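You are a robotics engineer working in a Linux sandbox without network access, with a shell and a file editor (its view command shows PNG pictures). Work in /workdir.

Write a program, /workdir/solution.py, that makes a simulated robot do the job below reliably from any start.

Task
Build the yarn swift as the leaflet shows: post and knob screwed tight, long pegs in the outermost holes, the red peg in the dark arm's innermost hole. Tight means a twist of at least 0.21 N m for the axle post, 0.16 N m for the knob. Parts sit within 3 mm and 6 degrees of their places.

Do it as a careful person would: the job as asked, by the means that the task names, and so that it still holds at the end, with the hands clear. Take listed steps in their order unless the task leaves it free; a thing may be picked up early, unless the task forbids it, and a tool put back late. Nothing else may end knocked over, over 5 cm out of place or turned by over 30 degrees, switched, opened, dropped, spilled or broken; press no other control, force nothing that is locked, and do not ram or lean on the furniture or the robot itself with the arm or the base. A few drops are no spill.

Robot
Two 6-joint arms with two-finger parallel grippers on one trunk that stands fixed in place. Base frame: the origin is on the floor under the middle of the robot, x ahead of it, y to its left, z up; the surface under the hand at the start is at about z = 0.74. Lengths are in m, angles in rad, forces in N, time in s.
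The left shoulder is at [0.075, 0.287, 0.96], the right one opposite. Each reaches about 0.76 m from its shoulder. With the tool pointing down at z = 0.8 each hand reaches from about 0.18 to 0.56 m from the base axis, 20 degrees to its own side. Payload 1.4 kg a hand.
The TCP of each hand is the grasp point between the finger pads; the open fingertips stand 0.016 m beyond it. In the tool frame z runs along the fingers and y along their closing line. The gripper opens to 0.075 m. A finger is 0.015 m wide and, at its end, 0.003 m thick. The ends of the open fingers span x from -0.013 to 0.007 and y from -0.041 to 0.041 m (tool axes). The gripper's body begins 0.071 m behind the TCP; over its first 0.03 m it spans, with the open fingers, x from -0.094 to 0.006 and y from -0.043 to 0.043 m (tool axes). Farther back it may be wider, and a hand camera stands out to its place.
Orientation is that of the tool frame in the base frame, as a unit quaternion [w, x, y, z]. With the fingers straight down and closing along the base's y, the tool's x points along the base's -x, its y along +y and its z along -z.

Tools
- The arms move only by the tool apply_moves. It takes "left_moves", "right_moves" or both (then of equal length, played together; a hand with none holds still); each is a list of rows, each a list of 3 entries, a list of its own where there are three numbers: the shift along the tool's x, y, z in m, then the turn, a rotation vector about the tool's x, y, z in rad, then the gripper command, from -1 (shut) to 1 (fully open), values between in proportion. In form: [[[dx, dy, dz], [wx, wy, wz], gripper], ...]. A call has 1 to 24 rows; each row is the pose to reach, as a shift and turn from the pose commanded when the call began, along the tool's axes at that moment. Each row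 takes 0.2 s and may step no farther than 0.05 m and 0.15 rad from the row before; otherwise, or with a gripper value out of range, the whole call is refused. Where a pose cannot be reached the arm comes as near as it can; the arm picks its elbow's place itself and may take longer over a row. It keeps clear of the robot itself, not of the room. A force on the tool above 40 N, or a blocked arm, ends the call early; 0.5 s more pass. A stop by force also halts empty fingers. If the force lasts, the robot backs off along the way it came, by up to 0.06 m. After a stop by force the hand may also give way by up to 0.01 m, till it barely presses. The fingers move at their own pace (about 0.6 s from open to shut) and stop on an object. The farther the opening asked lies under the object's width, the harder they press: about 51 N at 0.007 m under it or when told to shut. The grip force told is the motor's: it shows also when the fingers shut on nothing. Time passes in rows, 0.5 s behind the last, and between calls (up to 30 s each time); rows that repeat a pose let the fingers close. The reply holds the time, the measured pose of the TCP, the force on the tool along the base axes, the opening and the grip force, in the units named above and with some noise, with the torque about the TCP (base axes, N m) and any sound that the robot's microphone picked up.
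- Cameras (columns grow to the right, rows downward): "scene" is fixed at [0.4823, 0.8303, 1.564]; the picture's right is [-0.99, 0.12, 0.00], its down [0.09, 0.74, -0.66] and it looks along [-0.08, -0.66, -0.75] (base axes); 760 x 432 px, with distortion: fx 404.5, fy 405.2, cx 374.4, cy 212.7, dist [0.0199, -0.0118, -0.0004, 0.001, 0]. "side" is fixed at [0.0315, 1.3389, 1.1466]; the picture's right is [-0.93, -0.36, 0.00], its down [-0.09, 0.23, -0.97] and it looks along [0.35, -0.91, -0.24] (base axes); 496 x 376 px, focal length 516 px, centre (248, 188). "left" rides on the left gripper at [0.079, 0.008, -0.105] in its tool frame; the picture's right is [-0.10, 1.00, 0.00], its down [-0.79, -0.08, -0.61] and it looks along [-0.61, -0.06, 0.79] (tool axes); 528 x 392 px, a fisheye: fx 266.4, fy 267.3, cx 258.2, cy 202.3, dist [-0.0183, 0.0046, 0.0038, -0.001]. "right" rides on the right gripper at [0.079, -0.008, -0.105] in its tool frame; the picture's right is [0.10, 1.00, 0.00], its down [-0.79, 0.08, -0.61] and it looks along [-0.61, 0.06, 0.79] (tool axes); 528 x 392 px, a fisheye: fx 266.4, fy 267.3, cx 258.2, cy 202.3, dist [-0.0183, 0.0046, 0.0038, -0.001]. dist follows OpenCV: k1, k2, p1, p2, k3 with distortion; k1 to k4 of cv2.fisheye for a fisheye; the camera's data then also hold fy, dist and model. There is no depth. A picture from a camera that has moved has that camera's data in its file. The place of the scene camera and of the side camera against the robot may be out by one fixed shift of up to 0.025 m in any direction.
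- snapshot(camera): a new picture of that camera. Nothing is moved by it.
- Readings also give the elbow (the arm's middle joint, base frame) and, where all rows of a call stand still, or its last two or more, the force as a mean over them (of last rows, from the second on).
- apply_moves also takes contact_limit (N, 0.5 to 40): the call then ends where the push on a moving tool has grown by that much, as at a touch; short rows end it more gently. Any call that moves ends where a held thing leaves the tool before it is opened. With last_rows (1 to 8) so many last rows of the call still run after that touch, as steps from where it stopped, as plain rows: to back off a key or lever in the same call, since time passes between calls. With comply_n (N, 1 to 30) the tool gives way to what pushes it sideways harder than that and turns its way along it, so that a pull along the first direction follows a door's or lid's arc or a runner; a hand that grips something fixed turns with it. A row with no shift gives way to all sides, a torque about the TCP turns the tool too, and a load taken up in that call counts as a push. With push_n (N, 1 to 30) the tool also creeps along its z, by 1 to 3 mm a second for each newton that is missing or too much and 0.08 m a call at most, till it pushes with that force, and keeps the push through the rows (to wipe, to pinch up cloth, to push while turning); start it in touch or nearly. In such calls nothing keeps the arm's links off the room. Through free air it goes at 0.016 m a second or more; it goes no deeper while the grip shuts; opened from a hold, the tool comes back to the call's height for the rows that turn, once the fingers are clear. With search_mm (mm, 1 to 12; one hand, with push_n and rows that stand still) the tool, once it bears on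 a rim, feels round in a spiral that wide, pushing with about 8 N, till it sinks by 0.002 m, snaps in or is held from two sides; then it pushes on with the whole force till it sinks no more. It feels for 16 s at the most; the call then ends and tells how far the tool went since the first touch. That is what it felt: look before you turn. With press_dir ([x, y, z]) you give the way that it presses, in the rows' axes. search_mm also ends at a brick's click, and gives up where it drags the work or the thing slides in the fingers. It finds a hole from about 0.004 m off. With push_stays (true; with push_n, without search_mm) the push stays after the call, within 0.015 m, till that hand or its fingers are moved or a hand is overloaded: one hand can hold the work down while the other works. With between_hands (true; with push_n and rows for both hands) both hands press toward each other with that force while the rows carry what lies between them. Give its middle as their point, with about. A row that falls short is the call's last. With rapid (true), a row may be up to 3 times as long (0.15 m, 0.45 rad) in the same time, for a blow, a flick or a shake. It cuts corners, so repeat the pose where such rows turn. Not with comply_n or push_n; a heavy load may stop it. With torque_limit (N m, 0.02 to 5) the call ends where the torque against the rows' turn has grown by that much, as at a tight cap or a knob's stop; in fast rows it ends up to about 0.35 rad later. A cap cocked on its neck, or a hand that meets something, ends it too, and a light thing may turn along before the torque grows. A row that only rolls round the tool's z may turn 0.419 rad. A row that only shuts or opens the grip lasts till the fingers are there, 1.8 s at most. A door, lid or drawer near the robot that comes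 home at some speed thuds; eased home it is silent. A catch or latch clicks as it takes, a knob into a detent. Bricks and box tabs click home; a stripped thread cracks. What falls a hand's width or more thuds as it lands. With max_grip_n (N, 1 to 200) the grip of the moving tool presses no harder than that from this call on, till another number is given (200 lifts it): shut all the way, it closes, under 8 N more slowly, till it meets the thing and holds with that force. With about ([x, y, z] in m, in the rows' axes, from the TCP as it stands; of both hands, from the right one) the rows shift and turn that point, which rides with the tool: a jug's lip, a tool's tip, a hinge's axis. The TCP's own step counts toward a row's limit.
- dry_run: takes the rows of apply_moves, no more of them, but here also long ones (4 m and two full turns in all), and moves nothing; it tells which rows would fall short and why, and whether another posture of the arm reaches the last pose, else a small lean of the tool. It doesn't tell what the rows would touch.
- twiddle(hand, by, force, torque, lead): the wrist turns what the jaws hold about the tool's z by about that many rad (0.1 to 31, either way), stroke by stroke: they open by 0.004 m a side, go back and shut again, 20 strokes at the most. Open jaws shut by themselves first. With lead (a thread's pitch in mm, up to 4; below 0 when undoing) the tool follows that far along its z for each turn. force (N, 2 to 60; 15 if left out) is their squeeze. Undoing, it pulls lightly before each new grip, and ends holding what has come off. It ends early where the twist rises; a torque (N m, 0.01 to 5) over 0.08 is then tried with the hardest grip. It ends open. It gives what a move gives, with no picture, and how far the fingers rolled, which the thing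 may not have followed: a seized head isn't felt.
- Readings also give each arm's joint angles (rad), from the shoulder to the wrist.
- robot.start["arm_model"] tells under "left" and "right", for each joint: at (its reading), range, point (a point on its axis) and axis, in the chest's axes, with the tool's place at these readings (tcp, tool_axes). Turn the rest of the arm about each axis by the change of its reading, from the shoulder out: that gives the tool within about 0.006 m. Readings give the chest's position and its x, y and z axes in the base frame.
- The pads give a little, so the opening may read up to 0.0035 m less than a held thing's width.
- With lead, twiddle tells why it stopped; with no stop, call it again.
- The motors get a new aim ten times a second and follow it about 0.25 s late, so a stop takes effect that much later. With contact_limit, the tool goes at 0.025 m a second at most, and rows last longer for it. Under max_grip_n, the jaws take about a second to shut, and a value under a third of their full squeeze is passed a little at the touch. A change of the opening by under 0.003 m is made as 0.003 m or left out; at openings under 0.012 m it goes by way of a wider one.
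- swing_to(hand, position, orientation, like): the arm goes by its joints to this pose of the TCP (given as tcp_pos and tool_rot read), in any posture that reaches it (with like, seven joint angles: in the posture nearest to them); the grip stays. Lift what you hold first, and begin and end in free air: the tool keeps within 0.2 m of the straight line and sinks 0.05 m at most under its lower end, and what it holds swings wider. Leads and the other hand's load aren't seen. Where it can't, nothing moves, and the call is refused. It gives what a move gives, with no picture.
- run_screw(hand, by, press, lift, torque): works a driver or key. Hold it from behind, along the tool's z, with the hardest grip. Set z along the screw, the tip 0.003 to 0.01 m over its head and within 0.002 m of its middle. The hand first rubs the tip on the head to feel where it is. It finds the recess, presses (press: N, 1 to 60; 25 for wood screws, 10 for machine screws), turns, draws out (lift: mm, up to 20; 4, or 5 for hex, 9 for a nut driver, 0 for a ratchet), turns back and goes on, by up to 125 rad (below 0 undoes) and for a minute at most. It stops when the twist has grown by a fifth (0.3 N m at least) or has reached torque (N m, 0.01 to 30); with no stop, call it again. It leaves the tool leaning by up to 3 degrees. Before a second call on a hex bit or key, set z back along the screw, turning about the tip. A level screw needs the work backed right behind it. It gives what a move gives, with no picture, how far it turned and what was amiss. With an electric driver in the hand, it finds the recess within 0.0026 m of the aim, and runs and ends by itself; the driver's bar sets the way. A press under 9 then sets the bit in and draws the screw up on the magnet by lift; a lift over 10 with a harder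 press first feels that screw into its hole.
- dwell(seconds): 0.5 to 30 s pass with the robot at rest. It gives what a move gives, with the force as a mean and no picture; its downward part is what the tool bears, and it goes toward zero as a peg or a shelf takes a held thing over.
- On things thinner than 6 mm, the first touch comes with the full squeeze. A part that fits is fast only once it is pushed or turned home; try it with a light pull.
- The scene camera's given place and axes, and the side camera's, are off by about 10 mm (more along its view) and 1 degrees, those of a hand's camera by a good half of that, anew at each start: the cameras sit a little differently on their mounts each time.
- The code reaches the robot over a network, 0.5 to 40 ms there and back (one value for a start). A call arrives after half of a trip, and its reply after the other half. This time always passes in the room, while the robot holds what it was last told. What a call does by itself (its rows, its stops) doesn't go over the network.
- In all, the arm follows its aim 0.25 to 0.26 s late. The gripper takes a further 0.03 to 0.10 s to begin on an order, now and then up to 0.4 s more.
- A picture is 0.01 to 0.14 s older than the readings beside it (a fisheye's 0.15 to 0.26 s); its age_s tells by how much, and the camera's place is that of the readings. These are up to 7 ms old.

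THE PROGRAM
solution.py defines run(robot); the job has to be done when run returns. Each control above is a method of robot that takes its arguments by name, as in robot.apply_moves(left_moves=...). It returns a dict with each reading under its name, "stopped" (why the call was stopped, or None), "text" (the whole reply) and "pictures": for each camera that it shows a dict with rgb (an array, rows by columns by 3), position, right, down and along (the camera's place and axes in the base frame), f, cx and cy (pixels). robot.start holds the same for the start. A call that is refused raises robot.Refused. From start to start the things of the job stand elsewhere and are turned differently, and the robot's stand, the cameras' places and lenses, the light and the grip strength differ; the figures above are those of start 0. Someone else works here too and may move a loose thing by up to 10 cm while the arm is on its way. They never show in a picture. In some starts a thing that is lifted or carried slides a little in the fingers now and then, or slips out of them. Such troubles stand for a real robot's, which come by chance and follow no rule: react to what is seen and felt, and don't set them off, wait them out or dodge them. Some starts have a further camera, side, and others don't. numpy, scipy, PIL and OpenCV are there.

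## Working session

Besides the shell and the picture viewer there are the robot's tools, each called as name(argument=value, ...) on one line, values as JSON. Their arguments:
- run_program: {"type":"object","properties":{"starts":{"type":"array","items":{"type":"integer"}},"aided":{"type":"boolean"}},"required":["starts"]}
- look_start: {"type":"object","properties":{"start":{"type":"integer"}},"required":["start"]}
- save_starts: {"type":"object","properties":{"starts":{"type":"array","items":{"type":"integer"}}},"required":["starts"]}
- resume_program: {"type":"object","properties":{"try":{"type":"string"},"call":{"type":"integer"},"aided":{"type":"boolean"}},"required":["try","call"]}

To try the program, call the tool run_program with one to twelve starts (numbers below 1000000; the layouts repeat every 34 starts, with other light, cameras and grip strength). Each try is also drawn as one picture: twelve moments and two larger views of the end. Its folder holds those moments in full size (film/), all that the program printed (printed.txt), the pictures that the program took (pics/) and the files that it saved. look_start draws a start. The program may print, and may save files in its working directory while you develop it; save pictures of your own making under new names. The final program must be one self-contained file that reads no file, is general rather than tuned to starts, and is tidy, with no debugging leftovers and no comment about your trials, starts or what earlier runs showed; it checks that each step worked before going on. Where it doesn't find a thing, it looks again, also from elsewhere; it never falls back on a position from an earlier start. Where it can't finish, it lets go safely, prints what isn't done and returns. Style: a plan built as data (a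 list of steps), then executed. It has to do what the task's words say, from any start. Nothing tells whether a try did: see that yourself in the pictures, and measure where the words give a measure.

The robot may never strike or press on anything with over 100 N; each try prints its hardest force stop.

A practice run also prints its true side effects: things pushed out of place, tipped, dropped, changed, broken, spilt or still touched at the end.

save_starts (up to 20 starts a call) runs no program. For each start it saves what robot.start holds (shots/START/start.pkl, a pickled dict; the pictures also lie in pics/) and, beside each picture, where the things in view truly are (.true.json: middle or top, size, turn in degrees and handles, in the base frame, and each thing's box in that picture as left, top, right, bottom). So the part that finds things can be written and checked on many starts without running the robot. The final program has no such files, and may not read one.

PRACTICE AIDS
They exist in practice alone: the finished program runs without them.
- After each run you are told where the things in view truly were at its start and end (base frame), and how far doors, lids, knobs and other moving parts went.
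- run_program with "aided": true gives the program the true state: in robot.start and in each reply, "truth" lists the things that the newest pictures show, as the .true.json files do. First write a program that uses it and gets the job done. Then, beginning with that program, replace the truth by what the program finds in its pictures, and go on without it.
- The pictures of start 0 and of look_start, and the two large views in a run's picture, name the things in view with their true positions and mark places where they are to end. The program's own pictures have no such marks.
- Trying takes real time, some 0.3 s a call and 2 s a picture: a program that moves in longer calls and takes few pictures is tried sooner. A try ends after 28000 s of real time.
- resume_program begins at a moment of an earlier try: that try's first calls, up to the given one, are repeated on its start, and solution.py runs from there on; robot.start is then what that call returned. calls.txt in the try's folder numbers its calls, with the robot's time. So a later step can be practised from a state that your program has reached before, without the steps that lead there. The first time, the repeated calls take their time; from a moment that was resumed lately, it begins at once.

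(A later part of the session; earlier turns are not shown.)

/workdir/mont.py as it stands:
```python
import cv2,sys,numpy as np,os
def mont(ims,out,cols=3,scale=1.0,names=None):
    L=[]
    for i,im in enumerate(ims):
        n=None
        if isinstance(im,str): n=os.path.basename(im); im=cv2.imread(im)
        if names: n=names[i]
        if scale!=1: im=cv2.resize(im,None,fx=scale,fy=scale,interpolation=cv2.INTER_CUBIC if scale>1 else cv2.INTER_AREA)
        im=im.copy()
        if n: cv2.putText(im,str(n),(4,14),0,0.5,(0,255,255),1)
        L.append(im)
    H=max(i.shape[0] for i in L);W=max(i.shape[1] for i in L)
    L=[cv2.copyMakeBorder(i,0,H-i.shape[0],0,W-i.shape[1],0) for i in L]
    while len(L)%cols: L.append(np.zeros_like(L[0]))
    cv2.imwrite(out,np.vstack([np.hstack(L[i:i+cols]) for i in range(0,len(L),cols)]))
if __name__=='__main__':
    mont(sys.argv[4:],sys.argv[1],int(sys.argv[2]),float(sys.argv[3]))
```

run_program(starts=[5,36,40,43,10,12,13,15,17,19,20,22], aided=true)

```text
start 5: the program ran to its end; ended at 1670 s after 798 calls; force stops 0; side effects: none; picture: runs/032_start5/film.png
truly, at the start (base frame, m): swift base middle [0.404, 0.08, 0.758], turned -159.0 degrees; cross foot middle [0.34, -0.112, 0.752], turned 179.0 degrees; glide washer middle [0.596, 0.015, 0.744], turned 134.0 degrees; glide washer middle [0.213, -0.238, 0.744], turned 37.0 degrees; dark arm middle [0.426, 0.343, 0.75], turned -10.0 degrees; light arm middle [0.435, 0.55, 0.75], turned -25.0 degrees; long peg middle [0.362, -0.223, 0.803], turned -87.0 degrees; long peg middle [0.417, -0.22, 0.803], turned -87.0 degrees; long peg middle [0.472, -0.217, 0.803], turned -87.0 degrees; long peg middle [0.527, -0.214, 0.803], turned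 -87.0 degrees; short peg middle [0.307, -0.226, 0.779], turned -87.0 degrees; axle post middle [0.467, -0.286, 0.755], turned 0.0 degrees; knob middle [0.628, -0.123, 0.75], turned -172.0 degrees; peg holder middle [0.417, -0.22, 0.751], turned -87.0 degrees
truly, at the end (base frame, m): swift base middle [0.393, 0.151, 0.758], turned -163.0 degrees; cross foot middle [0.393, 0.151, 0.752], turned 107.0 degrees; glide washer middle [0.393, 0.152, 0.813], turned 33.0 degrees; glide washer middle [0.392, 0.151, 0.841], turned 175.0 degrees; dark arm middle [0.393, 0.152, 0.827], turned -146.0 degrees; light arm middle [0.393, 0.152, 0.827], turned 124.0 degrees; long peg middle [0.235, 0.048, 0.879], turned 167.0 degrees; long peg middle [0.284, 0.309, 0.879], turned 5.0 degrees; long peg middle [0.551, 0.258, 0.879], turned -54.0 degrees; long peg middle [0.501, -0.005, 0.879], turned -83.0 degrees; short peg middle [0.437, -0.182, 0.748], turned -87.0 degrees; axle post middle [0.393, 0.151, 0.811], turned -96.0 degrees; knob middle [0.393, 0.151, 0.856], turned 158.0 degrees; peg holder middle [0.409, -0.217, 0.751], turned -88.0 degrees
END calls 798 real 2068s cpu 122s ['716 the fingers missed the red peg', '727 the fingers missed the red peg', '738 the fingers missed the red peg', '749 the fingers missed the red peg', '760 the fingers missed the red peg'] 9 True

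start 36: the program ran to its end; ended at 1622 s after 762 calls; force stops 0; side effects: none; picture: runs/032_start36/film.png
truly, at the start (base frame, m): swift base middle [0.468, 0.167, 0.758], turned 12.0 degrees; cross foot middle [0.528, -0.098, 0.752], turned 9.0 degrees; glide washer middle [0.574, 0.035, 0.744], turned -46.0 degrees; glide washer middle [0.326, -0.102, 0.744], turned -20.0 degrees; dark arm middle [0.457, 0.311, 0.75], turned -8.0 degrees; light arm middle [0.567, 0.491, 0.75], turned -158.0 degrees; long peg middle [0.386, -0.271, 0.803], turned -104.0 degrees; long peg middle [0.439, -0.284, 0.803], turned -104.0 degrees; long peg middle [0.493, -0.297, 0.803], turned -104.0 degrees; long peg middle [0.546, -0.31, 0.803], turned -104.0 degrees; short peg middle [0.333, -0.258, 0.779], turned -104.0 degrees; axle post middle [0.305, -0.326, 0.755], turned -53.0 degrees; knob middle [0.375, 0.007, 0.75], turned 175.0 degrees; peg holder middle [0.439, -0.284, 0.751], turned -104.0 degrees
truly, at the end (base frame, m): swift base middle [0.399, 0.133, 0.758], turned 17.0 degrees; cross foot middle [0.399, 0.133, 0.752], turned 107.0 degrees; glide washer middle [0.399, 0.133, 0.813], turned 158.0 degrees; glide washer middle [0.399, 0.133, 0.841], turned 86.0 degrees; dark arm middle [0.399, 0.133, 0.827], turned -163.0 degrees; light arm middle [0.399, 0.133, 0.827], turned -71.0 degrees; long peg middle [0.338, 0.313, 0.879], turned 20.0 degrees; long peg middle [0.217, 0.076, 0.879], turned 108.0 degrees; long peg middle [0.46, -0.047, 0.879], turned -160.0 degrees; long peg middle [0.58, 0.19, 0.879], turned -26.0 degrees; short peg middle [0.327, 0.11, 0.854], turned 107.0 degrees; axle post middle [0.399, 0.133, 0.811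], turned -135.0 degrees; knob middle [0.399, 0.133, 0.856], turned 45.0 degrees; peg holder middle [0.436, -0.283, 0.751], turned -104.0 degrees
END calls 762 real 2071s cpu 119s ["110 the foot doesn't go in"] 1 False

start 40: the program ran to its end; ended at 1569 s after 768 calls; force stops 0; side effects: none; picture: runs/032_start40/film.png
truly, at the start (base frame, m): swift base middle [0.489, 0.213, 0.758], turned -177.0 degrees; cross foot middle [0.439, 0.033, 0.752], turned -2.0 degrees; glide washer middle [0.647, -0.007, 0.744], turned 75.0 degrees; glide washer middle [0.398, 0.128, 0.744], turned 49.0 degrees; dark arm middle [0.497, 0.314, 0.75], turned 172.0 degrees; light arm middle [0.542, 0.639, 0.75], turned -176.0 degrees; long peg middle [0.382, -0.166, 0.803], turned -81.0 degrees; long peg middle [0.436, -0.158, 0.803], turned -81.0 degrees; long peg middle [0.491, -0.15, 0.803], turned -81.0 degrees; long peg middle [0.545, -0.142, 0.803], turned -81.0 degrees; short peg middle [0.328, -0.175, 0.779], turned -81.0 degrees; axle post middle [0.768, -0.132, 0.755], turned -165.0 degrees; knob middle [0.665, 0.095, 0.75], turned 31.0 degrees; peg holder middle [0.436, -0.158, 0.751], turned -81.0 degrees
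truly, at the end (base frame, m): swift base middle [0.398, 0.171, 0.758], turned -149.0 degrees; cross foot middle [0.399, 0.171, 0.752], turned -59.0 degrees; glide washer middle [0.399, 0.171, 0.841], turned 147.0 degrees; glide washer middle [0.399, 0.171, 0.813], turned -112.0 degrees; dark arm middle [0.399, 0.171, 0.827], turned 30.0 degrees; light arm middle [0.399, 0.171, 0.827], turned -62.0 degrees; long peg middle [0.564, 0.266, 0.879], turned -150.0 degrees; long peg middle [0.308, 0.338, 0.879], turned 114.0 degrees; long peg middle [0.234, 0.076, 0.879], turned -61.0 degrees; long peg middle [0.489, 0.003, 0.879], turned 27.0 degrees; short peg middle [0.465, 0.207, 0.854], turned 15.0 degrees; axle post middle [0.398, 0.171, 0.811], turned 158.0 degrees; knob middle [0.398, 0.171, 0.856], turned 119.0 degrees; peg holder middle [0.434, -0.157, 0.751], turned -82.0 degrees
END calls 768 real 2024s cpu 110s ['98 the foot has moved', "601 the long peg 2 isn't in its seat"] 2 False

start 43: the program ran to its end; ended at 637 s after 281 calls; force stops 0; side effects: none; picture: runs/032_start43/film.png
truly, at the start (base frame, m): swift base middle [0.484, 0.266, 0.758], turned -120.0 degrees; cross foot middle [0.278, 0.047, 0.752], turned 0.0 degrees; glide washer middle [0.211, 0.278, 0.744], turned -64.0 degrees; glide washer middle [0.352, 0.178, 0.744], turned 90.0 degrees; dark arm middle [0.356, 0.477, 0.75], turned 7.0 degrees; light arm middle [0.386, 0.597, 0.75], turned 3.0 degrees; long peg middle [0.227, -0.087, 0.803], turned -110.0 degrees; long peg middle [0.279, -0.106, 0.803], turned -110.0 degrees; long peg middle [0.331, -0.124, 0.803], turned -110.0 degrees; long peg middle [0.383, -0.143, 0.803], turned -110.0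 degrees; short peg middle [0.175, -0.069, 0.779], turned -110.0 degrees; axle post middle [0.514, 0.043, 0.755], turned -10.0 degrees; knob middle [0.5, -0.082, 0.75], turned 37.0 degrees; peg holder middle [0.279, -0.106, 0.751], turned -110.0 degrees; leaflet middle [0.714, 0.3, 0.873], turned -90.0 degrees
truly, at the end (base frame, m): swift base middle [0.484, 0.266, 0.758], turned -120.0 degrees; cross foot middle [0.278, 0.047, 0.752], turned 0.0 degrees; glide washer middle [0.211, 0.278, 0.744], turned -64.0 degrees; glide washer middle [0.352, 0.178, 0.744], turned 90.0 degrees; dark arm middle [0.356, 0.477, 0.75], turned 7.0 degrees; light arm middle [0.386, 0.597, 0.75], turned 3.0 degrees; long peg middle [0.227, -0.087, 0.803], turned -110.0 degrees; long peg middle [0.279, -0.106, 0.803], turned -110.0 degrees; long peg middle [0.331, -0.124, 0.803], turned -110.0 degrees; long peg middle [0.383, -0.143, 0.803], turned -110.0 degrees; short peg middle [0.175, -0.069, 0.779], turned -110.0 degrees; axle post middle [0.514, 0.043, 0.755], turned -10.0 degrees; knob middle [0.5, -0.082, 0.75], turned 37.0 degrees; peg holder middle [0.279, -0.106, 0.751], turned -110.0 degrees
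END calls 281 real 627s cpu 114s ["59 the holder isn't to be seen", "90 the holder isn't to be seen", "121 the holder isn't to be seen", "152 the holder isn't to be seen", "184 the holder isn't to be seen"] 9 True

start 10: the program ran to its end; ended at 1560 s after 728 calls; force stops 0; side effects: none; picture: runs/032_start10/film.png
truly, at the start (base frame, m): swift base middle [0.347, 0.185, 0.758], turned 140.0 degrees; cross foot middle [0.553, 0.073, 0.752], turned 94.0 degrees; glide washer middle [0.368, -0.091, 0.744], turned 23.0 degrees; glide washer middle [0.658, -0.266, 0.744], turned 123.0 degrees; dark arm middle [0.527, 0.388, 0.75], turned 177.0 degrees; light arm middle [0.461, 0.56, 0.75], turned 25.0 degrees; long peg middle [0.281, -0.287, 0.803], turned -95.0 degrees; long peg middle [0.335, -0.292, 0.803], turned -95.0 degrees; long peg middle [0.39, -0.297, 0.803], turned -95.0 degrees; long peg middle [0.445, -0.302, 0.803], turned -95.0 degrees; short peg middle [0.226, -0.282, 0.779], turned -95.0 degrees; axle post middle [0.276, 0.005, 0.755], turned -31.0 degrees; knob middle [0.461, 0.023, 0.75], turned 75.0 degrees; peg holder middle [0.335, -0.292, 0.751], turned -95.0 degrees
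truly, at the end (base frame, m): swift base middle [0.393, 0.171, 0.758], turned -131.0 degrees; cross foot middle [0.394, 0.171, 0.752], turned -41.0 degrees; glide washer middle [0.394, 0.171, 0.813], turned 83.0 degrees; glide washer middle [0.394, 0.172, 0.841], turned 162.0 degrees; dark arm middle [0.394, 0.171, 0.827], turned -129.0 degrees; light arm middle [0.394, 0.171, 0.827], turned -40.0 degrees; long peg middle [0.274, 0.024, 0.879], turned 52.0 degrees; long peg middle [0.539, 0.048, 0.879], turned 65.0 degrees; long peg middle [0.513, 0.319, 0.879], turned 156.0 degrees; long peg middle [0.249, 0.295, 0.879], turned 4.0 degrees; short peg middle [0.347, 0.113, 0.854], turned 66.0 degrees; axle post middle [0.393, 0.171, 0.811], turned 154.0 degrees; knob middle [0.393, 0.171, 0.856], turned -59.0 degrees; peg holder middle [0.334, -0.292, 0.751], turned -95.0 degrees
END calls 728 real 1964s cpu 110s ['38 the left arm was stopped on its way'] 1 False

start 12: the program ran to its end; ended at 752 s after 269 calls; force stops 0; side effects: none; picture: runs/032_start12/film.png
truly, at the start (base frame, m): swift base middle [0.406, 0.161, 0.758], turned -95.0 degrees; cross foot middle [0.256, 0.232, 0.752], turned 75.0 degrees; glide washer middle [0.612, 0.01, 0.744], turned 148.0 degrees; glide washer middle [0.581, 0.142, 0.744], turned -151.0 degrees; dark arm middle [0.404, 0.462, 0.75], turned 0.0 degrees; light arm middle [0.57, 0.584, 0.75], turned 13.0 degrees; long peg middle [0.34, -0.165, 0.803], turned -97.0 degrees; long peg middle [0.395, -0.171, 0.803], turned -97.0 degrees; long peg middle [0.449, -0.178, 0.803], turned -97.0 degrees; long peg middle [0.504, -0.184, 0.803], turned -97.0 degrees; short peg middle [0.285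, -0.159, 0.779], turned -97.0 degrees; axle post middle [0.413, -0.084, 0.755], turned -13.0 degrees; knob middle [0.286, 0.041, 0.75], turned 149.0 degrees; peg holder middle [0.395, -0.171, 0.751], turned -97.0 degrees
truly, at the end (base frame, m): swift base middle [0.487, 0.116, 0.758], turned -95.0 degrees; cross foot middle [0.324, -0.011, 0.752], turned 47.0 degrees; glide washer middle [0.612, 0.01, 0.744], turned 148.0 degrees; glide washer middle [0.581, 0.142, 0.744], turned -151.0 degrees; dark arm middle [0.404, 0.462, 0.75], turned 0.0 degrees; light arm middle [0.57, 0.584, 0.75], turned 13.0 degrees; long peg middle [0.34, -0.165, 0.803], turned -97.0 degrees; long peg middle [0.395, -0.171, 0.803], turned -97.0 degrees; long peg middle [0.449, -0.178, 0.803], turned -97.0 degrees; long peg middle [0.504, -0.184, 0.803], turned -97.0 degrees; short peg middle [0.285, -0.159, 0.779], turned -97.0 degrees; axle post middle [0.413, -0.084, 0.755], turned -13.0 degrees; knob middle [0.286, 0.041, 0.75], turned 149.0 degrees; peg holder middle [0.395, -0.171, 0.751], turned -97.0 degrees
END calls 269 real 835s cpu 261s ['61 the base has moved', "95 the base isn't to be seen", "128 the base isn't to be seen", "161 the base isn't to be seen", "194 the base isn't to be seen"] 9 True

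start 13: the program ran to its end; ended at 1072 s after 593 calls; force stops 0; side effects: none; picture: runs/032_start13/film.png
truly, at the start (base frame, m): swift base middle [0.561, 0.154, 0.758], turned 125.0 degrees; cross foot middle [0.432, -0.082, 0.752], turned -2.0 degrees; glide washer middle [0.509, -0.333, 0.744], turned 158.0 degrees; glide washer middle [0.33, 0.003, 0.744], turned -8.0 degrees; dark arm middle [0.511, 0.386, 0.75], turned 3.0 degrees; light arm middle [0.61, 0.52, 0.75], turned -20.0 degrees; long peg middle [0.485, -0.209, 0.803], turned -90.0 degrees; long peg middle [0.54, -0.209, 0.803], turned -90.0 degrees; long peg middle [0.595, -0.209, 0.803], turned -90.0 degrees; long peg middle [0.65, -0.209, 0.803], turned -90.0 degrees; short peg middle [0.43, -0.209, 0.779], turned -90.0 degrees; axle post middle [0.365, 0.094, 0.755], turned -93.0 degrees; knob middle [0.686, -0.117, 0.75], turned -35.0 degrees; peg holder middle [0.54, -0.209, 0.751], turned -90.0 degrees
truly, at the end (base frame, m): swift base middle [0.42, 0.18, 0.758], turned -176.0 degrees; cross foot middle [0.42, 0.18, 0.752], turned -86.0 degrees; glide washer middle [0.419, 0.18, 0.841], turned 130.0 degrees; glide washer middle [0.42, 0.18, 0.813], turned -2.0 degrees; dark arm middle [0.42, 0.18, 0.827], turned 24.0 degrees; light arm middle [0.42, 0.18, 0.827], turned -67.0 degrees; long peg middle [0.485, -0.209, 0.803], turned -90.0 degrees; long peg middle [0.54, -0.209, 0.803], turned -90.0 degrees; long peg middle [0.595, -0.209, 0.803], turned -90.0 degrees; long peg middle [0.65, -0.209, 0.803], turned -90.0 degrees; short peg middle [0.43, -0.209, 0.779], turned -90.0 degrees; axle post middle [0.42, 0.18, 0.811], turned -159.0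 degrees; knob middle [0.686, -0.117, 0.75], turned -35.0 degrees; peg holder middle [0.54, -0.209, 0.751], turned -90.0 degrees
END calls 593 real 1140s cpu 106s ["273 the washer 1 doesn't go in", "406 the light arm doesn't go in", '510 the fingers missed the knob', '521 the fingers missed the knob', '532 the fingers missed the knob'] 11 True

start 15: the program crashed; ended at 1463 s after 662 calls; force stops 0; side effects: none; picture: runs/032_start15/film.png
truly, at the start (base frame, m): swift base middle [0.437, 0.156, 0.758], turned -173.0 degrees; cross foot middle [0.509, -0.092, 0.752], turned 173.0 degrees; glide washer middle [0.712, -0.196, 0.744], turned 114.0 degrees; glide washer middle [0.261, -0.136, 0.744], turned -117.0 degrees; dark arm middle [0.483, 0.284, 0.75], turned 6.0 degrees; light arm middle [0.543, 0.403, 0.75], turned 2.0 degrees; long peg middle [0.49, -0.291, 0.803], turned -97.0 degrees; long peg middle [0.544, -0.298, 0.803], turned -97.0 degrees; long peg middle [0.599, -0.305, 0.803], turned -97.0 degrees; long peg middle [0.653, -0.312, 0.803], turned -97.0 degrees; short peg middle [0.435, -0.284, 0.779], turned -97.0 degrees; axle post middle [0.327, -0.406, 0.755], turned -87.0 degrees; knob middle [0.5, -0.006, 0.75], turned 4.0 degrees; peg holder middle [0.544, -0.298, 0.751], turned -97.0 degrees
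truly, at the end (base frame, m): swift base middle [0.444, 0.172, 0.758], turned 121.0 degrees; cross foot middle [0.445, 0.172, 0.752], turned -148.0 degrees; glide washer middle [0.444, 0.172, 0.813], turned 150.0 degrees; glide washer middle [0.445, 0.172, 0.841], turned 65.0 degrees; dark arm middle [0.445, 0.172, 0.827], turned 50.0 degrees; light arm middle [0.445, 0.172, 0.827], turned 140.0 degrees; long peg middle [0.591, 0.05, 0.879], turned -175.0 degrees; long peg middle [0.566, 0.318, 0.878], turned 111.0 degrees; long peg middle [0.299, 0.294, 0.879], turned 141.0 degrees; long peg middle [0.326, -0.065, 0.748], turned 163.0 degrees; short peg middle [0.431, -0.283, 0.779], turned -97.0 degrees; axle post middle [0.444, 0.172, 0.811], turned -104.0 degrees; knob middle [0.444, 0.172, 0.856], turned -128.0 degrees; peg holder middle [0.54, -0.297, 0.751], turned -97.0 degrees
END calls 662 real 1828s cpu 110s ['41 the left arm was stopped on its way'] 1 False
Traceback (most recent call last):
  File "solution.py", line 3, in run
    def run(robot): go(robot)
                    ~~^^^^^^^
  File "/workdir/x.py", line 26, in go
    try: getattr(j,step.action)(*step.arguments); break
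         ~~~~~~~~~~~~~~~~~~~~~~^^^^^^^^^^^^^^^^^
  File "/workdir/swift.py", line 2538, in plug
    self.confirm(part, seat)
    ~~~~~~~~~~~~^^^^^^^^^^^^
  File "/workdir/swift.py", line 2164, in confirm
    self.note("seat", part.name, offset(seated(part, seat), part.local), self.verdict(view, part), np.round(world.support(view, [part]).get(part, (0, 0)), 2))
                                                                         ~~~~~~~~~~~~^^^^^^^^^^^^
  File "/workdir/swift.py", line 1475, in verdict
    share, length = self.world.support(view, [part]).get(part, (0, 0))
                    ~~~~~~~~~~~~~~~~~~^^^^^^^^^^^^^^
  File "/workdir/swift.py", line 865, in support
    for target, (match, _) in self.matches(view, targets, 2.0).items():
                              ~~~~~~~~~~~~^^^^^^^^^^^^^^^^^^^^
  File "/workdir/swift.py", line 805, in matches
    link = self.against(target, view.arm.camera)
  File "/workdir/swift.py", line 799, in against
    return part.jacobian(size) - carry(other.pose[:3, 3], part.pose[:3, 3]) @ other.jacobian(size)
           ~~~~~~~~~~~~~^^^^^^
  File "/workdir/swift.py", line 697, in jacobian
    outer = self.parent.pose
            ^^^^^^^^^^^^^^^^
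  File "/workdir/swift.py", line 674, in pose
    return self.parent.pose @ self.state if self.parent else self.state
           ^^^^^^^^^^^^^^^^
  File "/workdir/swift.py", line 674, in pose
    return self.parent.pose @ self.state if self.parent else self.state
           ~~~~~~~~~~~~~~~~~^~~~~~~~~~~~
ValueError: matmul: Input operand 0 does not have enough dimensions (has 0, gufunc core with signature (n?,k),(k,m?)->(n?,m?) requires 1)

start 17: the program ran to its end; ended at 1327 s after 608 calls; force stops 0; side effects: none; picture: runs/032_start17/film.png
truly, at the start (base frame, m): swift base middle [0.337, 0.378, 0.758], turned 17.0 degrees; cross foot middle [0.58, 0.24, 0.752], turned 108.0 degrees; glide washer middle [0.25, 0.035, 0.744], turned 16.0 degrees; glide washer middle [0.371, 0.254, 0.744], turned -11.0 degrees; dark arm middle [0.494, 0.518, 0.75], turned 2.0 degrees; light arm middle [0.465, 0.604, 0.75], turned -3.0 degrees; long peg middle [0.288, -0.136, 0.803], turned -79.0 degrees; long peg middle [0.342, -0.126, 0.803], turned -79.0 degrees; long peg middle [0.396, -0.115, 0.803], turned -79.0 degrees; long peg middle [0.45, -0.104, 0.803], turned -79.0 degrees; short peg middle [0.234, -0.147, 0.779], turned -79.0 degrees; axle post middle [0.504, 0.025, 0.755], turned 107.0 degrees; knob middle [0.609, -0.075, 0.75], turned 16.0 degrees; peg holder middle [0.342, -0.126, 0.751], turned -79.0 degrees; leaflet middle [0.764, 0.25, 0.873], turned -90.0 degrees
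truly, at the end (base frame, m): swift base middle [0.395, 0.171, 0.758], turned 78.0 degrees; cross foot middle [0.395, 0.171, 0.752], turned -12.0 degrees; glide washer middle [0.395, 0.171, 0.841], turned -45.0 degrees; glide washer middle [0.395, 0.171, 0.813], turned -138.0 degrees; dark arm middle [0.395, 0.17, 0.827], turned 76.0 degrees; light arm middle [0.395, 0.17, 0.827], turned 165.0 degrees; long peg middle [0.44, 0.354, 0.879], turned 92.0 degrees; long peg middle [0.35, -0.013, 0.879], turned 107.0 degrees; long peg middle [0.212, 0.22, 0.879], turned 74.0 degrees; long peg middle [0.58, 0.12, 0.879], turned 0.0 degrees; short peg middle [0.413, 0.242, 0.854], turned 31.0 degrees; axle post middle [0.395, 0.171, 0.811], turned 151.0 degrees; knob middle [0.395, 0.171, 0.856], turned -29.0 degrees; peg holder middle [0.34, -0.122, 0.751], turned -79.0 degrees
END calls 608 real 1734s cpu 99s ['174 the washer 1 has moved'] 1 False

start 19: the program ran to its end; ended at 1422 s after 634 calls; force stops 0; side effects: none; picture: runs/032_start19/film.png
truly, at the start (base frame, m): swift base middle [0.417, 0.134, 0.758], turned 84.0 degrees; cross foot middle [0.415, -0.091, 0.752], turned 4.0 degrees; glide washer middle [0.356, -0.344, 0.744], turned 9.0 degrees; glide washer middle [0.219, -0.094, 0.744], turned -134.0 degrees; dark arm middle [0.449, 0.375, 0.75], turned 11.0 degrees; light arm middle [0.526, 0.536, 0.75], turned 14.0 degrees; long peg middle [0.26, -0.211, 0.803], turned -89.0 degrees; long peg middle [0.315, -0.211, 0.803], turned -89.0 degrees; long peg middle [0.37, -0.21, 0.803], turned -89.0 degrees; long peg middle [0.425, -0.21, 0.803], turned -89.0 degrees; short peg middle [0.205, -0.212, 0.779], turned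 -89.0 degrees; axle post middle [0.235, 0.041, 0.755], turned -78.0 degrees; knob middle [0.623, -0.19, 0.75], turned 45.0 degrees; peg holder middle [0.315, -0.211, 0.751], turned -89.0 degrees
truly, at the end (base frame, m): swift base middle [0.389, 0.172, 0.758], turned -161.0 degrees; cross foot middle [0.39, 0.172, 0.752], turned -71.0 degrees; glide washer middle [0.389, 0.172, 0.841], turned 59.0 degrees; dark arm middle [0.389, 0.172, 0.827], turned -160.0 degrees; light arm middle [0.389, 0.172, 0.827], turned 112.0 degrees; long peg middle [0.211, 0.108, 0.879], turned 109.0 degrees; long peg middle [0.319, 0.349, 0.879], turned 82.0 degrees; long peg middle [0.458, -0.004, 0.879], turned 155.0 degrees; long peg middle [0.569, 0.237, 0.879], turned 153.0 degrees; short peg middle [0.317, 0.146, 0.854], turned -159.0 degrees; axle post middle [0.389, 0.172, 0.811], turned 170.0 degrees; knob middle [0.389, 0.172, 0.856], turned 1.0 degrees; peg holder middle [0.311, -0.207, 0.751], turned -90.0 degrees
END calls 634 real 1737s cpu 101s [] 0 False

start 20: the program ran to its end; ended at 1433 s after 630 calls; force stops 1, the hardest at 54 N; side effects: sw peg2 is still touched; picture: runs/032_start20/film.png
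truly, at the start (base frame, m): swift base middle [0.47, 0.412, 0.758], turned 9.0 degrees; cross foot middle [0.409, 0.128, 0.752], turned 178.0 degrees; glide washer middle [0.436, 0.199, 0.744], turned 148.0 degrees; glide washer middle [0.395, 0.314, 0.744], turned -35.0 degrees; dark arm middle [0.471, 0.562, 0.75], turned 4.0 degrees; light arm middle [0.466, 0.644, 0.75], turned -1.0 degrees; long peg middle [0.413, -0.116, 0.803], turned -73.0 degrees; long peg middle [0.466, -0.099, 0.803], turned -73.0 degrees; long peg middle [0.518, -0.083, 0.803], turned -73.0 degrees; long peg middle [0.571, -0.067, 0.803], turned -73.0 degrees; short peg middle [0.361, -0.132, 0.779], turned -73.0 degrees; axle post middle [0.333, 0.048, 0.755], turned 170.0 degrees; knob middle [0.531, 0.295, 0.75], turned -147.0 degrees; peg holder middle [0.466, -0.099, 0.751], turned -73.0 degrees
truly, at the end (base frame, m): swift base middle [0.38, 0.173, 0.758], turned -61.0 degrees; cross foot middle [0.38, 0.173, 0.752], turned -150.0 degrees; glide washer middle [0.38, 0.173, 0.813], turned 4.0 degrees; glide washer middle [0.381, 0.173, 0.841], turned 102.0 degrees; dark arm middle [0.38, 0.173, 0.827], turned -129.0 degrees; light arm middle [0.38, 0.173, 0.827], turned -39.0 degrees; long peg middle [0.233, 0.294, 0.878], turned -24.0 degrees; long peg middle [0.26, 0.025, 0.879], turned -39.0 degrees; long peg middle [0.474, -0.025, 0.978], turned -56.0 degrees; long peg middle [0.569, -0.067, 0.803], turned -73.0 degrees; short peg middle [0.359, -0.133, 0.779], turned -73.0 degrees; axle post middle [0.38, 0.173, 0.811], turned -95.0 degrees; knob middle [0.38, 0.173, 0.856], turned 67.0 degrees; peg holder middle [0.464, -0.1, 0.751], turned -73.0 degrees
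take the hands clear: there is no place for the long peg 3
take the hands clear: there is no place for the long peg 3
take the hands clear: there is no place for the long peg 3
take the hands clear: there is no place for the long peg 3
take the hands clear: there is no place for the long peg 3
take the hands clear: there is no place for the long peg 3
take the hands clear: there is no place for the long peg 3
take the hands clear: there is no place for the long peg 3
END calls 630 real 1821s cpu 238s ['97 the foot has moved', '606 the right arm was stopped on its way', '609 there is no place for the long peg 3', '612 there is no place for the long peg 3', '615 there is no place for the long peg 3'] 10 True

start 22: the program ran to its end; ended at 1433 s after 667 calls; force stops 0; side effects: none; picture: runs/032_start22/film.png
truly, at the start (base frame, m): swift base middle [0.268, 0.198, 0.758], turned 85.0 degrees; cross foot middle [0.416, -0.024, 0.752], turned -175.0 degrees; glide washer middle [0.493, 0.149, 0.744], turned -7.0 degrees; glide washer middle [0.416, 0.07, 0.744], turned 175.0 degrees; dark arm middle [0.517, 0.443, 0.75], turned 1.0 degrees; light arm middle [0.406, 0.542, 0.75], turned 168.0 degrees; long peg middle [0.311, -0.196, 0.803], turned -90.0 degrees; long peg middle [0.366, -0.196, 0.803], turned -90.0 degrees; long peg middle [0.421, -0.197, 0.803], turned -90.0 degrees; long peg middle [0.476, -0.197, 0.803], turned -90.0 degrees; short peg middle [0.256, -0.195, 0.779], turned -90.0 degrees; axle post middle [0.556, -0.171, 0.755], turned -76.0 degrees; knob middle [0.331, -0.113, 0.75], turned -57.0 degrees; peg holder middle [0.366, -0.196, 0.751], turned -90.0 degrees; leaflet middle [0.716, 0.09, 0.873],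 turned -94.0 degrees
truly, at the end (base frame, m): swift base middle [0.393, 0.183, 0.758], turned 46.0 degrees; cross foot middle [0.393, 0.183, 0.752], turned 137.0 degrees; glide washer middle [0.394, 0.183, 0.841], turned 91.0 degrees; glide washer middle [0.394, 0.183, 0.813], turned 35.0 degrees; dark arm middle [0.394, 0.182, 0.827], turned 45.0 degrees; light arm middle [0.394, 0.182, 0.827], turned -47.0 degrees; long peg middle [0.529, 0.316, 0.879], turned -61.0 degrees; long peg middle [0.263, 0.32, 0.879], turned -121.0 degrees; long peg middle [0.259, 0.049, 0.879], turned -44.0 degrees; long peg middle [0.525, 0.044, 0.879], turned 178.0 degrees; short peg middle [0.447, 0.235, 0.853], turned 30.0 degrees; axle post middle [0.393, 0.183, 0.811], turned -166.0 degrees; knob middle [0.393, 0.183, 0.856], turned -15.0 degrees; peg holder middle [0.365, -0.196, 0.751], turned -91.0 degrees
END calls 667 real 1818s cpu 100s [] 0 False
```

```bash
cd /workdir; cat nt.sh tr.py km.py; ./nt.sh 032_start5 680 760 'held' | cut -c1-220; python3 tr.py 032_start5 'short peg' .002;  python3 tr.py 032_start5 'peg holder' .002
```

```text
#!/bin/bash
# nt.sh RUN from to [pattern to drop]
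f=/workdir/runs/$1/notes.txt; [ -f $f ] || f=/workdir/runs/$1/printed.txt
awk -v a=$2 -v b=$3 '{ if (match($0,/^\[[0-9]+\]/)) n=substr($0,2,RLENGTH-2)+0; if (n>=a && n<=b && length($0)>0) print }' $f | grep -v -E "${4:-^$}" | cut -c1-170
import sys,pickle,numpy as np
run,name=sys.argv[1:3]; L=pickle.load(open(f'/workdir/runs/{run}/log.pkl','rb')); last={}
for i,(n,k,e) in enumerate(L):
    for t in e.get('truth') or []:
        if t['name']==name:
            c=np.array(t['centre']); 
            if not last or np.linalg.norm(c-last['c'])>float(sys.argv[3] if len(sys.argv)>3 else .004): print(i,n,c,t['yaw'],t.get('tilt')); last['c']=c
import cv2,sys,glob
from mont import mont
run=sys.argv[1]; ims=[]
for k in sys.argv[2:]:
    im=cv2.imread(f'/workdir/runs/{run}/k{int(k):04d}.jpg'); cv2.putText(im,k,(10,40),0,1.2,(0,255,255),2); ims.append(im[:660])
n=len(ims); mont(ims,'/workdir/v/a.png',min(n,2 if n<5 else 3),.9 if n<5 else .6)
[691] press 11 [-14.4  -9.2   7.6  -2.1   2.8  -0.1] [-0.1  0.6  9.1]
[692] press 11 [-14.4  -8.3  -2.1  -1.9   2.6   0. ] [ 0.4 -0.3  9.6]
[693] press 11 [-11.1  -6.6  -4.   -1.5   1.8   0.1] [-0.2  0.5 14. ]
[694] press 11 [-9.4 -5.5 -4.  -1.3  1.5  0.1] [-0.8 -0.5 13.3]
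[695] press 17 [-9.8 -5.6 -8.4 -1.   1.5  0.1] [-0.4 -0.8 18.7]
[696] press 17 [-9.5 -5.9 -9.8 -1.   1.4  0.1] [-0.6 -1.2 20.4]
[697] press 17 [ -8.6  -5.1 -10.   -0.9   1.2   0.1] [-0.6 -0.2 20.5]
[703] seat long peg 4 [ 0.  -0.2  0.1  0.6 -0.3  0. ] True [ 0.64 71.97]
MARK s15 call 703
[706] inner [1.278 0.036]
[709] ASTRAY holder [[ 0.17 79.4 ]] [0.  0.5] [ 0.41  -0.216  0.74 ]
[709]    -> [ 0.407 -0.215  0.74 ]
[709] inner [1.269 0.033]
MARK s16 call 709
[709] holes [np.float64(-0.9), np.float64(-0.7), np.float64(-0.7), np.float64(-0.3)]
[709] hop red peg right [0.001 0.001 0.041] 2.618 [0.327 0.111 0.82 ]
[716] TROUBLE press the red peg into it : the fingers missed the red peg
[720] holes [np.float64(-0.9), np.float64(-0.8), np.float64(-0.7), np.float64(-0.3)]
[720] hop red peg right [0.001 0.001 0.041] 2.618 [0.327 0.111 0.82 ]
[727] TROUBLE press the red peg into it : the fingers missed the red peg
[731] holes [np.float64(-0.9), np.float64(-0.8), np.float64(-0.7), np.float64(-0.3)]
[731] hop red peg right [0.001 0.001 0.041] 2.618 [0.327 0.111 0.82 ]
[738] TROUBLE press the red peg into it : the fingers missed the red peg
[742] holes [np.float64(-0.9), np.float64(-0.8), np.float64(-0.7), np.float64(-0.3)]
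[742] hop red peg right [0.001 0.001 0.041] 2.618 [0.327 0.111 0.82 ]
[749] TROUBLE press the red peg into it : the fingers missed the red peg
[753] holes [np.float64(-0.9), np.float64(-0.8), np.float64(-0.7), np.float64(-0.3)]
[753] hop red peg right [0.001 0.001 0.041] 2.618 [0.327 0.111 0.82 ]
[760] TROUBLE press the red peg into it : the fingers missed the red peg
0 start [ 0.307 -0.226  0.779] -87.0 0
33 apply_moves [ 0.31  -0.226  0.779] -85.0 7
35 apply_moves [ 0.305 -0.225  0.779] -64.0 0
46 apply_moves [ 0.308 -0.225  0.779] -64.0 7
48 apply_moves [ 0.437 -0.185  0.748] -87.0 90
564 apply_moves [ 0.437 -0.182  0.748] -87.0 90
0 start [ 0.417 -0.22   0.751] -87.0 0
35 apply_moves [ 0.415 -0.22   0.751] -87.0 0
564 apply_moves [ 0.414 -0.217  0.751] -88.0 0
638 apply_moves [ 0.412 -0.217  0.751] -88.0 0
681 apply_moves [ 0.409 -0.217  0.751] -88.0 0
```

```bash
cd /workdir && ./nt.sh 032_start5 0 70 'held' | cut -c1-220; sed -n 28,52p runs/032_start5/calls.txt; ls runs/032_start5/k00[3-5]*; python3 km.py 032_start5 $(ls runs/032_start5/k00[3-5]*.jpg | sed 's/.*k0*//;s/.jpg//' | head -6)
```

```text
MARK s1 call 28
MARK s2 call 28
[28] drag washer 2 right [0.007 0.002 0.023] 2.618 [ 0.045 -0.078  0.   ] False
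[34] down [21.4  3.   0.7  0.2 -5.1  0.4] [-3.9 -0.2  8.1] 0.0
[35] dragged [ 46.5 -70.2  -8.4   1.   -1.1  -0.8] [-0.5  2.5  3.7]
[40] now [ 0. -0. -0.]
[40] drag washer 2 right [0.007 0.002 0.023] 2.618 [ 0.045 -0.078  0.   ] False
[43] ASTRAY holder [[ 0.04 89.18]] [0.   0.54] [ 0.413 -0.219  0.74 ]
[43]    -> [ 0.411 -0.221  0.74 ]
[47] down [19.1  2.7 -0.7  0.6 -4.6  0.3] [-4.8 -0.3  7.8] 0.0
[48] dragged [ 45.8 -71.   -8.2   1.1  -0.9  -0.7] [-2.7  2.2  3.9]
[53] now [-0.001 -0.032  0.   ]
MARK s3 call 53
[53] hop base left [-0.004  0.     0.019] 3.142 [0.395 0.155 0.74 ]
[69] ASTRAY base [[  0.18 153.7 ]] [0.   0.87] [0.396 0.155 0.74 ]
[69]    -> [0.396 0.155 0.74 ]
MARK s4 call 69
[69] hop foot left [ 0.031 -0.     0.02 ] 2.618 [0.396 0.155 0.74 ]
28 67.0 s apply_moves
29 83.7 s apply_moves
30 83.8 s snapshot
31 85.9 s apply_moves
32 87.0 s apply_moves
33 91.3 s apply_moves
34 92.5 s apply_moves
35 97.6 s apply_moves
36 98.9 s apply_moves
37 101.4 s apply_moves
38 104.8 s apply_moves
39 109.9 s apply_moves
40 109.9 s snapshot
41 115.9 s apply_moves
42 119.4 s apply_moves
43 119.5 s snapshot
44 122.7 s apply_moves
45 124.0 s apply_moves
46 128.4 s apply_moves
47 129.5 s apply_moves
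48 134.6 s apply_moves
49 135.9 s apply_moves
50 138.7 s apply_moves
51 142.0 s apply_moves
52 147.1 s apply_moves
runs/032_start5/k0030.jpg
runs/032_start5/k0040.jpg
runs/032_start5/k0043.jpg
runs/032_start5/k0053.jpg
runs/032_start5/k0055.jpg
runs/032_start5/k0057.jpg
```

View /workdir/v/a.png

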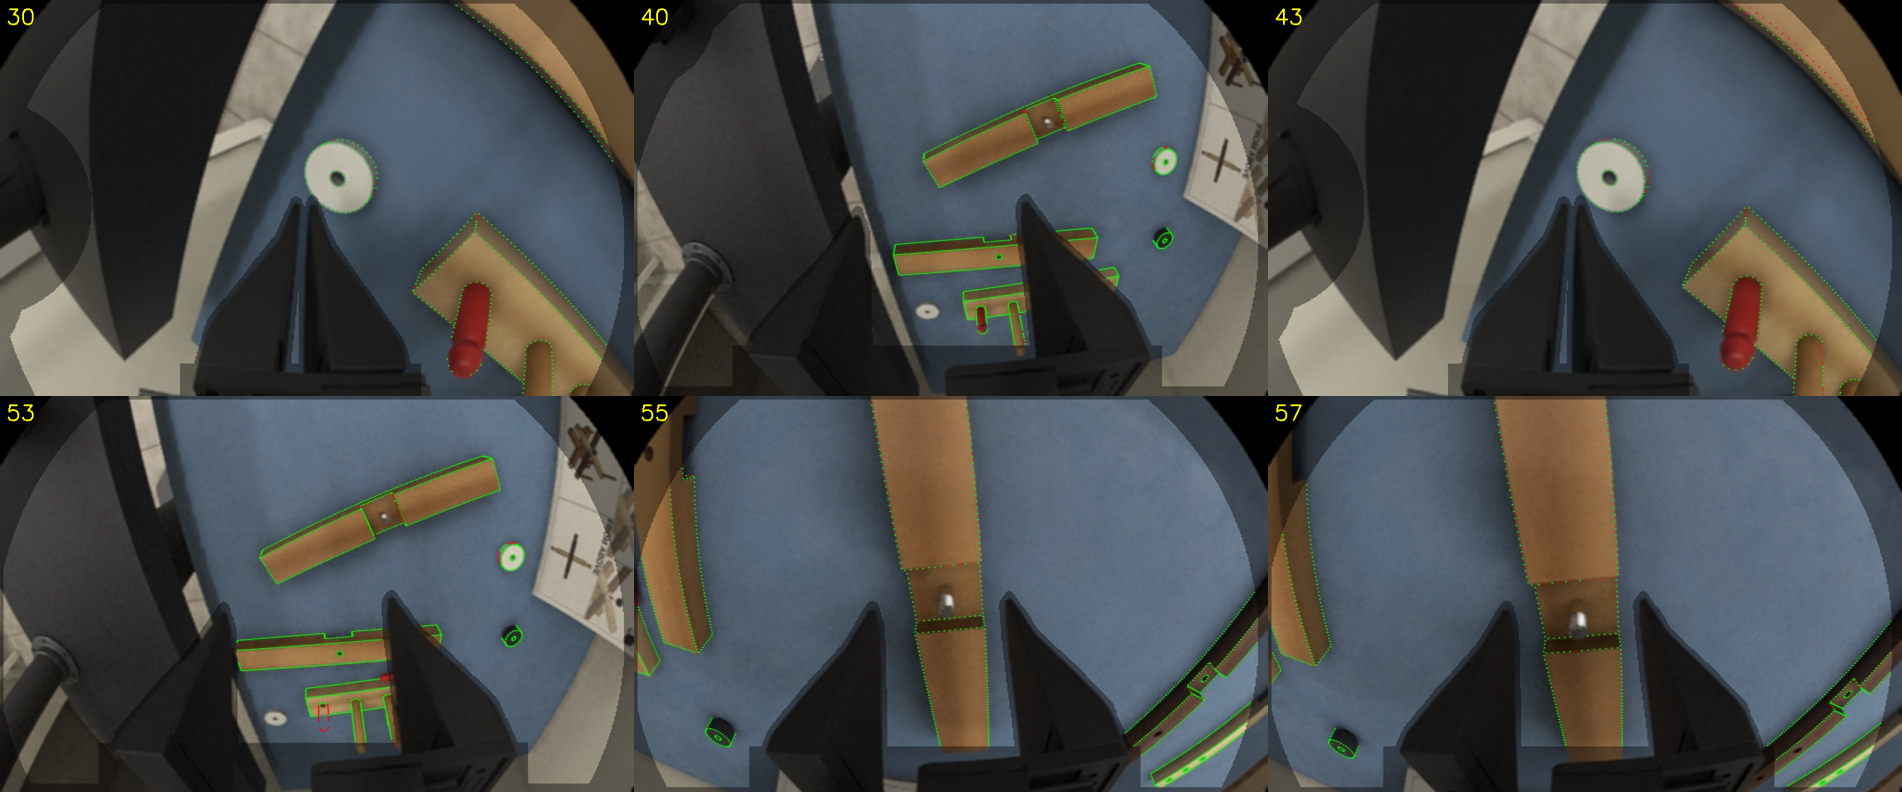

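```bash
cd /workdir && grep -E "drag|down|now|washer 2" runs/027_start5/notes.txt | head; echo; ./nt.sh 032_start43 0 100 'held' | cut -c1-200 | head -20; ls runs/032_start43/k00[3-5]*| head; python3 km.py 032_start43 $(ls runs/032_start43/k00[3-5]*.jpg | sed 's/.*k0*//;s/.jpg//' | head -6)
```

```text
[29] drag washer 1 right [0.007 0.002 0.023] 2.618 [ 0.045 -0.078  0.   ] False
[35] down [22.1  3.2  1.   0.4 -5.1  0.3] [-2.8 -2.   8.5] 0.0
[36] dragged [ 46.4 -70.   -8.2   1.   -0.8  -0.7] [-2.4  2.7  3.2]
[41] now [ 0.     0.001 -0.   ]
[41] drag washer 1 right [0.004 0.002 0.024] 2.88 [0.045 0.078 0.   ] False
[48] down [ 1.1  0.9 -0.4  0.2 -0.1  0.4] [0.4 0.1 8.2] 0.0
[49] dragged [35.7 66.9 -0.2 -2.1  1.8  0.6] [-1.1 -1.9  5.8]
[54] now [0.039 0.068 0.   ]

MARK s1 call 30
[35] ASTRAY washer 1 [[ 0.21 20.97]] [0.29 1.  ] [0.349 0.163 0.74 ]
[35]    -> [0.356 0.164 0.74 ]
[35] ASTRAY washer 2 [[ 0.17 14.83]] [0.45 1.  ] [0.21  0.266 0.74 ]
[35]    -> [0.224 0.252 0.74 ]
[38] ASTRAY washer 1 [[ 0.23 25.3 ]] [0.24 1.  ] [0.356 0.164 0.74 ]
[38]    -> [0.349 0.163 0.74 ]
[38] ASTRAY washer 2 [[ 0.07 28.21]] [0.59 1.  ] [0.224 0.252 0.74 ]
[38]    -> [0.211 0.266 0.74 ]
[40] ASTRAY knob [[ 0.24 14.62]] [0.11 1.  ] [ 0.488 -0.091  0.74 ]
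[40]    -> [ 0.49  -0.101  0.74 ]
[43] ASTRAY base [[ 0.13 97.19]] [0. 1.] [0.483 0.248 0.74 ]
[43]    -> [0.486 0.249 0.74 ]
[43] ASTRAY foot [[ 0.33 61.51]] [0.   0.37] [0.271 0.033 0.74 ]
[43]    -> [0.276 0.037 0.74 ]
[43] ASTRAY knob [[ 0.06 17.54]] [0.63 1.  ] [ 0.49  -0.101  0.74 ]
[43]    -> [ 0.49  -0.087  0.74 ]
[47] ASTRAY foot [[  0.3  114.35]] [0.   0.93] [0.275 0.037 0.74 ]
[47]    -> [0.273 0.033 0.74 ]
[59] TROUBLE choose where to build : the holder isn't to be seen
runs/032_start43/k0032.jpg
runs/032_start43/k0035.jpg
runs/032_start43/k0038.jpg
runs/032_start43/k0040.jpg
runs/032_start43/k0043.jpg
runs/032_start43/k0045.jpg
runs/032_start43/k0047.jpg
runs/032_start43/k0050.jpg
runs/032_start43/k0052.jpg
runs/032_start43/k0055.jpg
```

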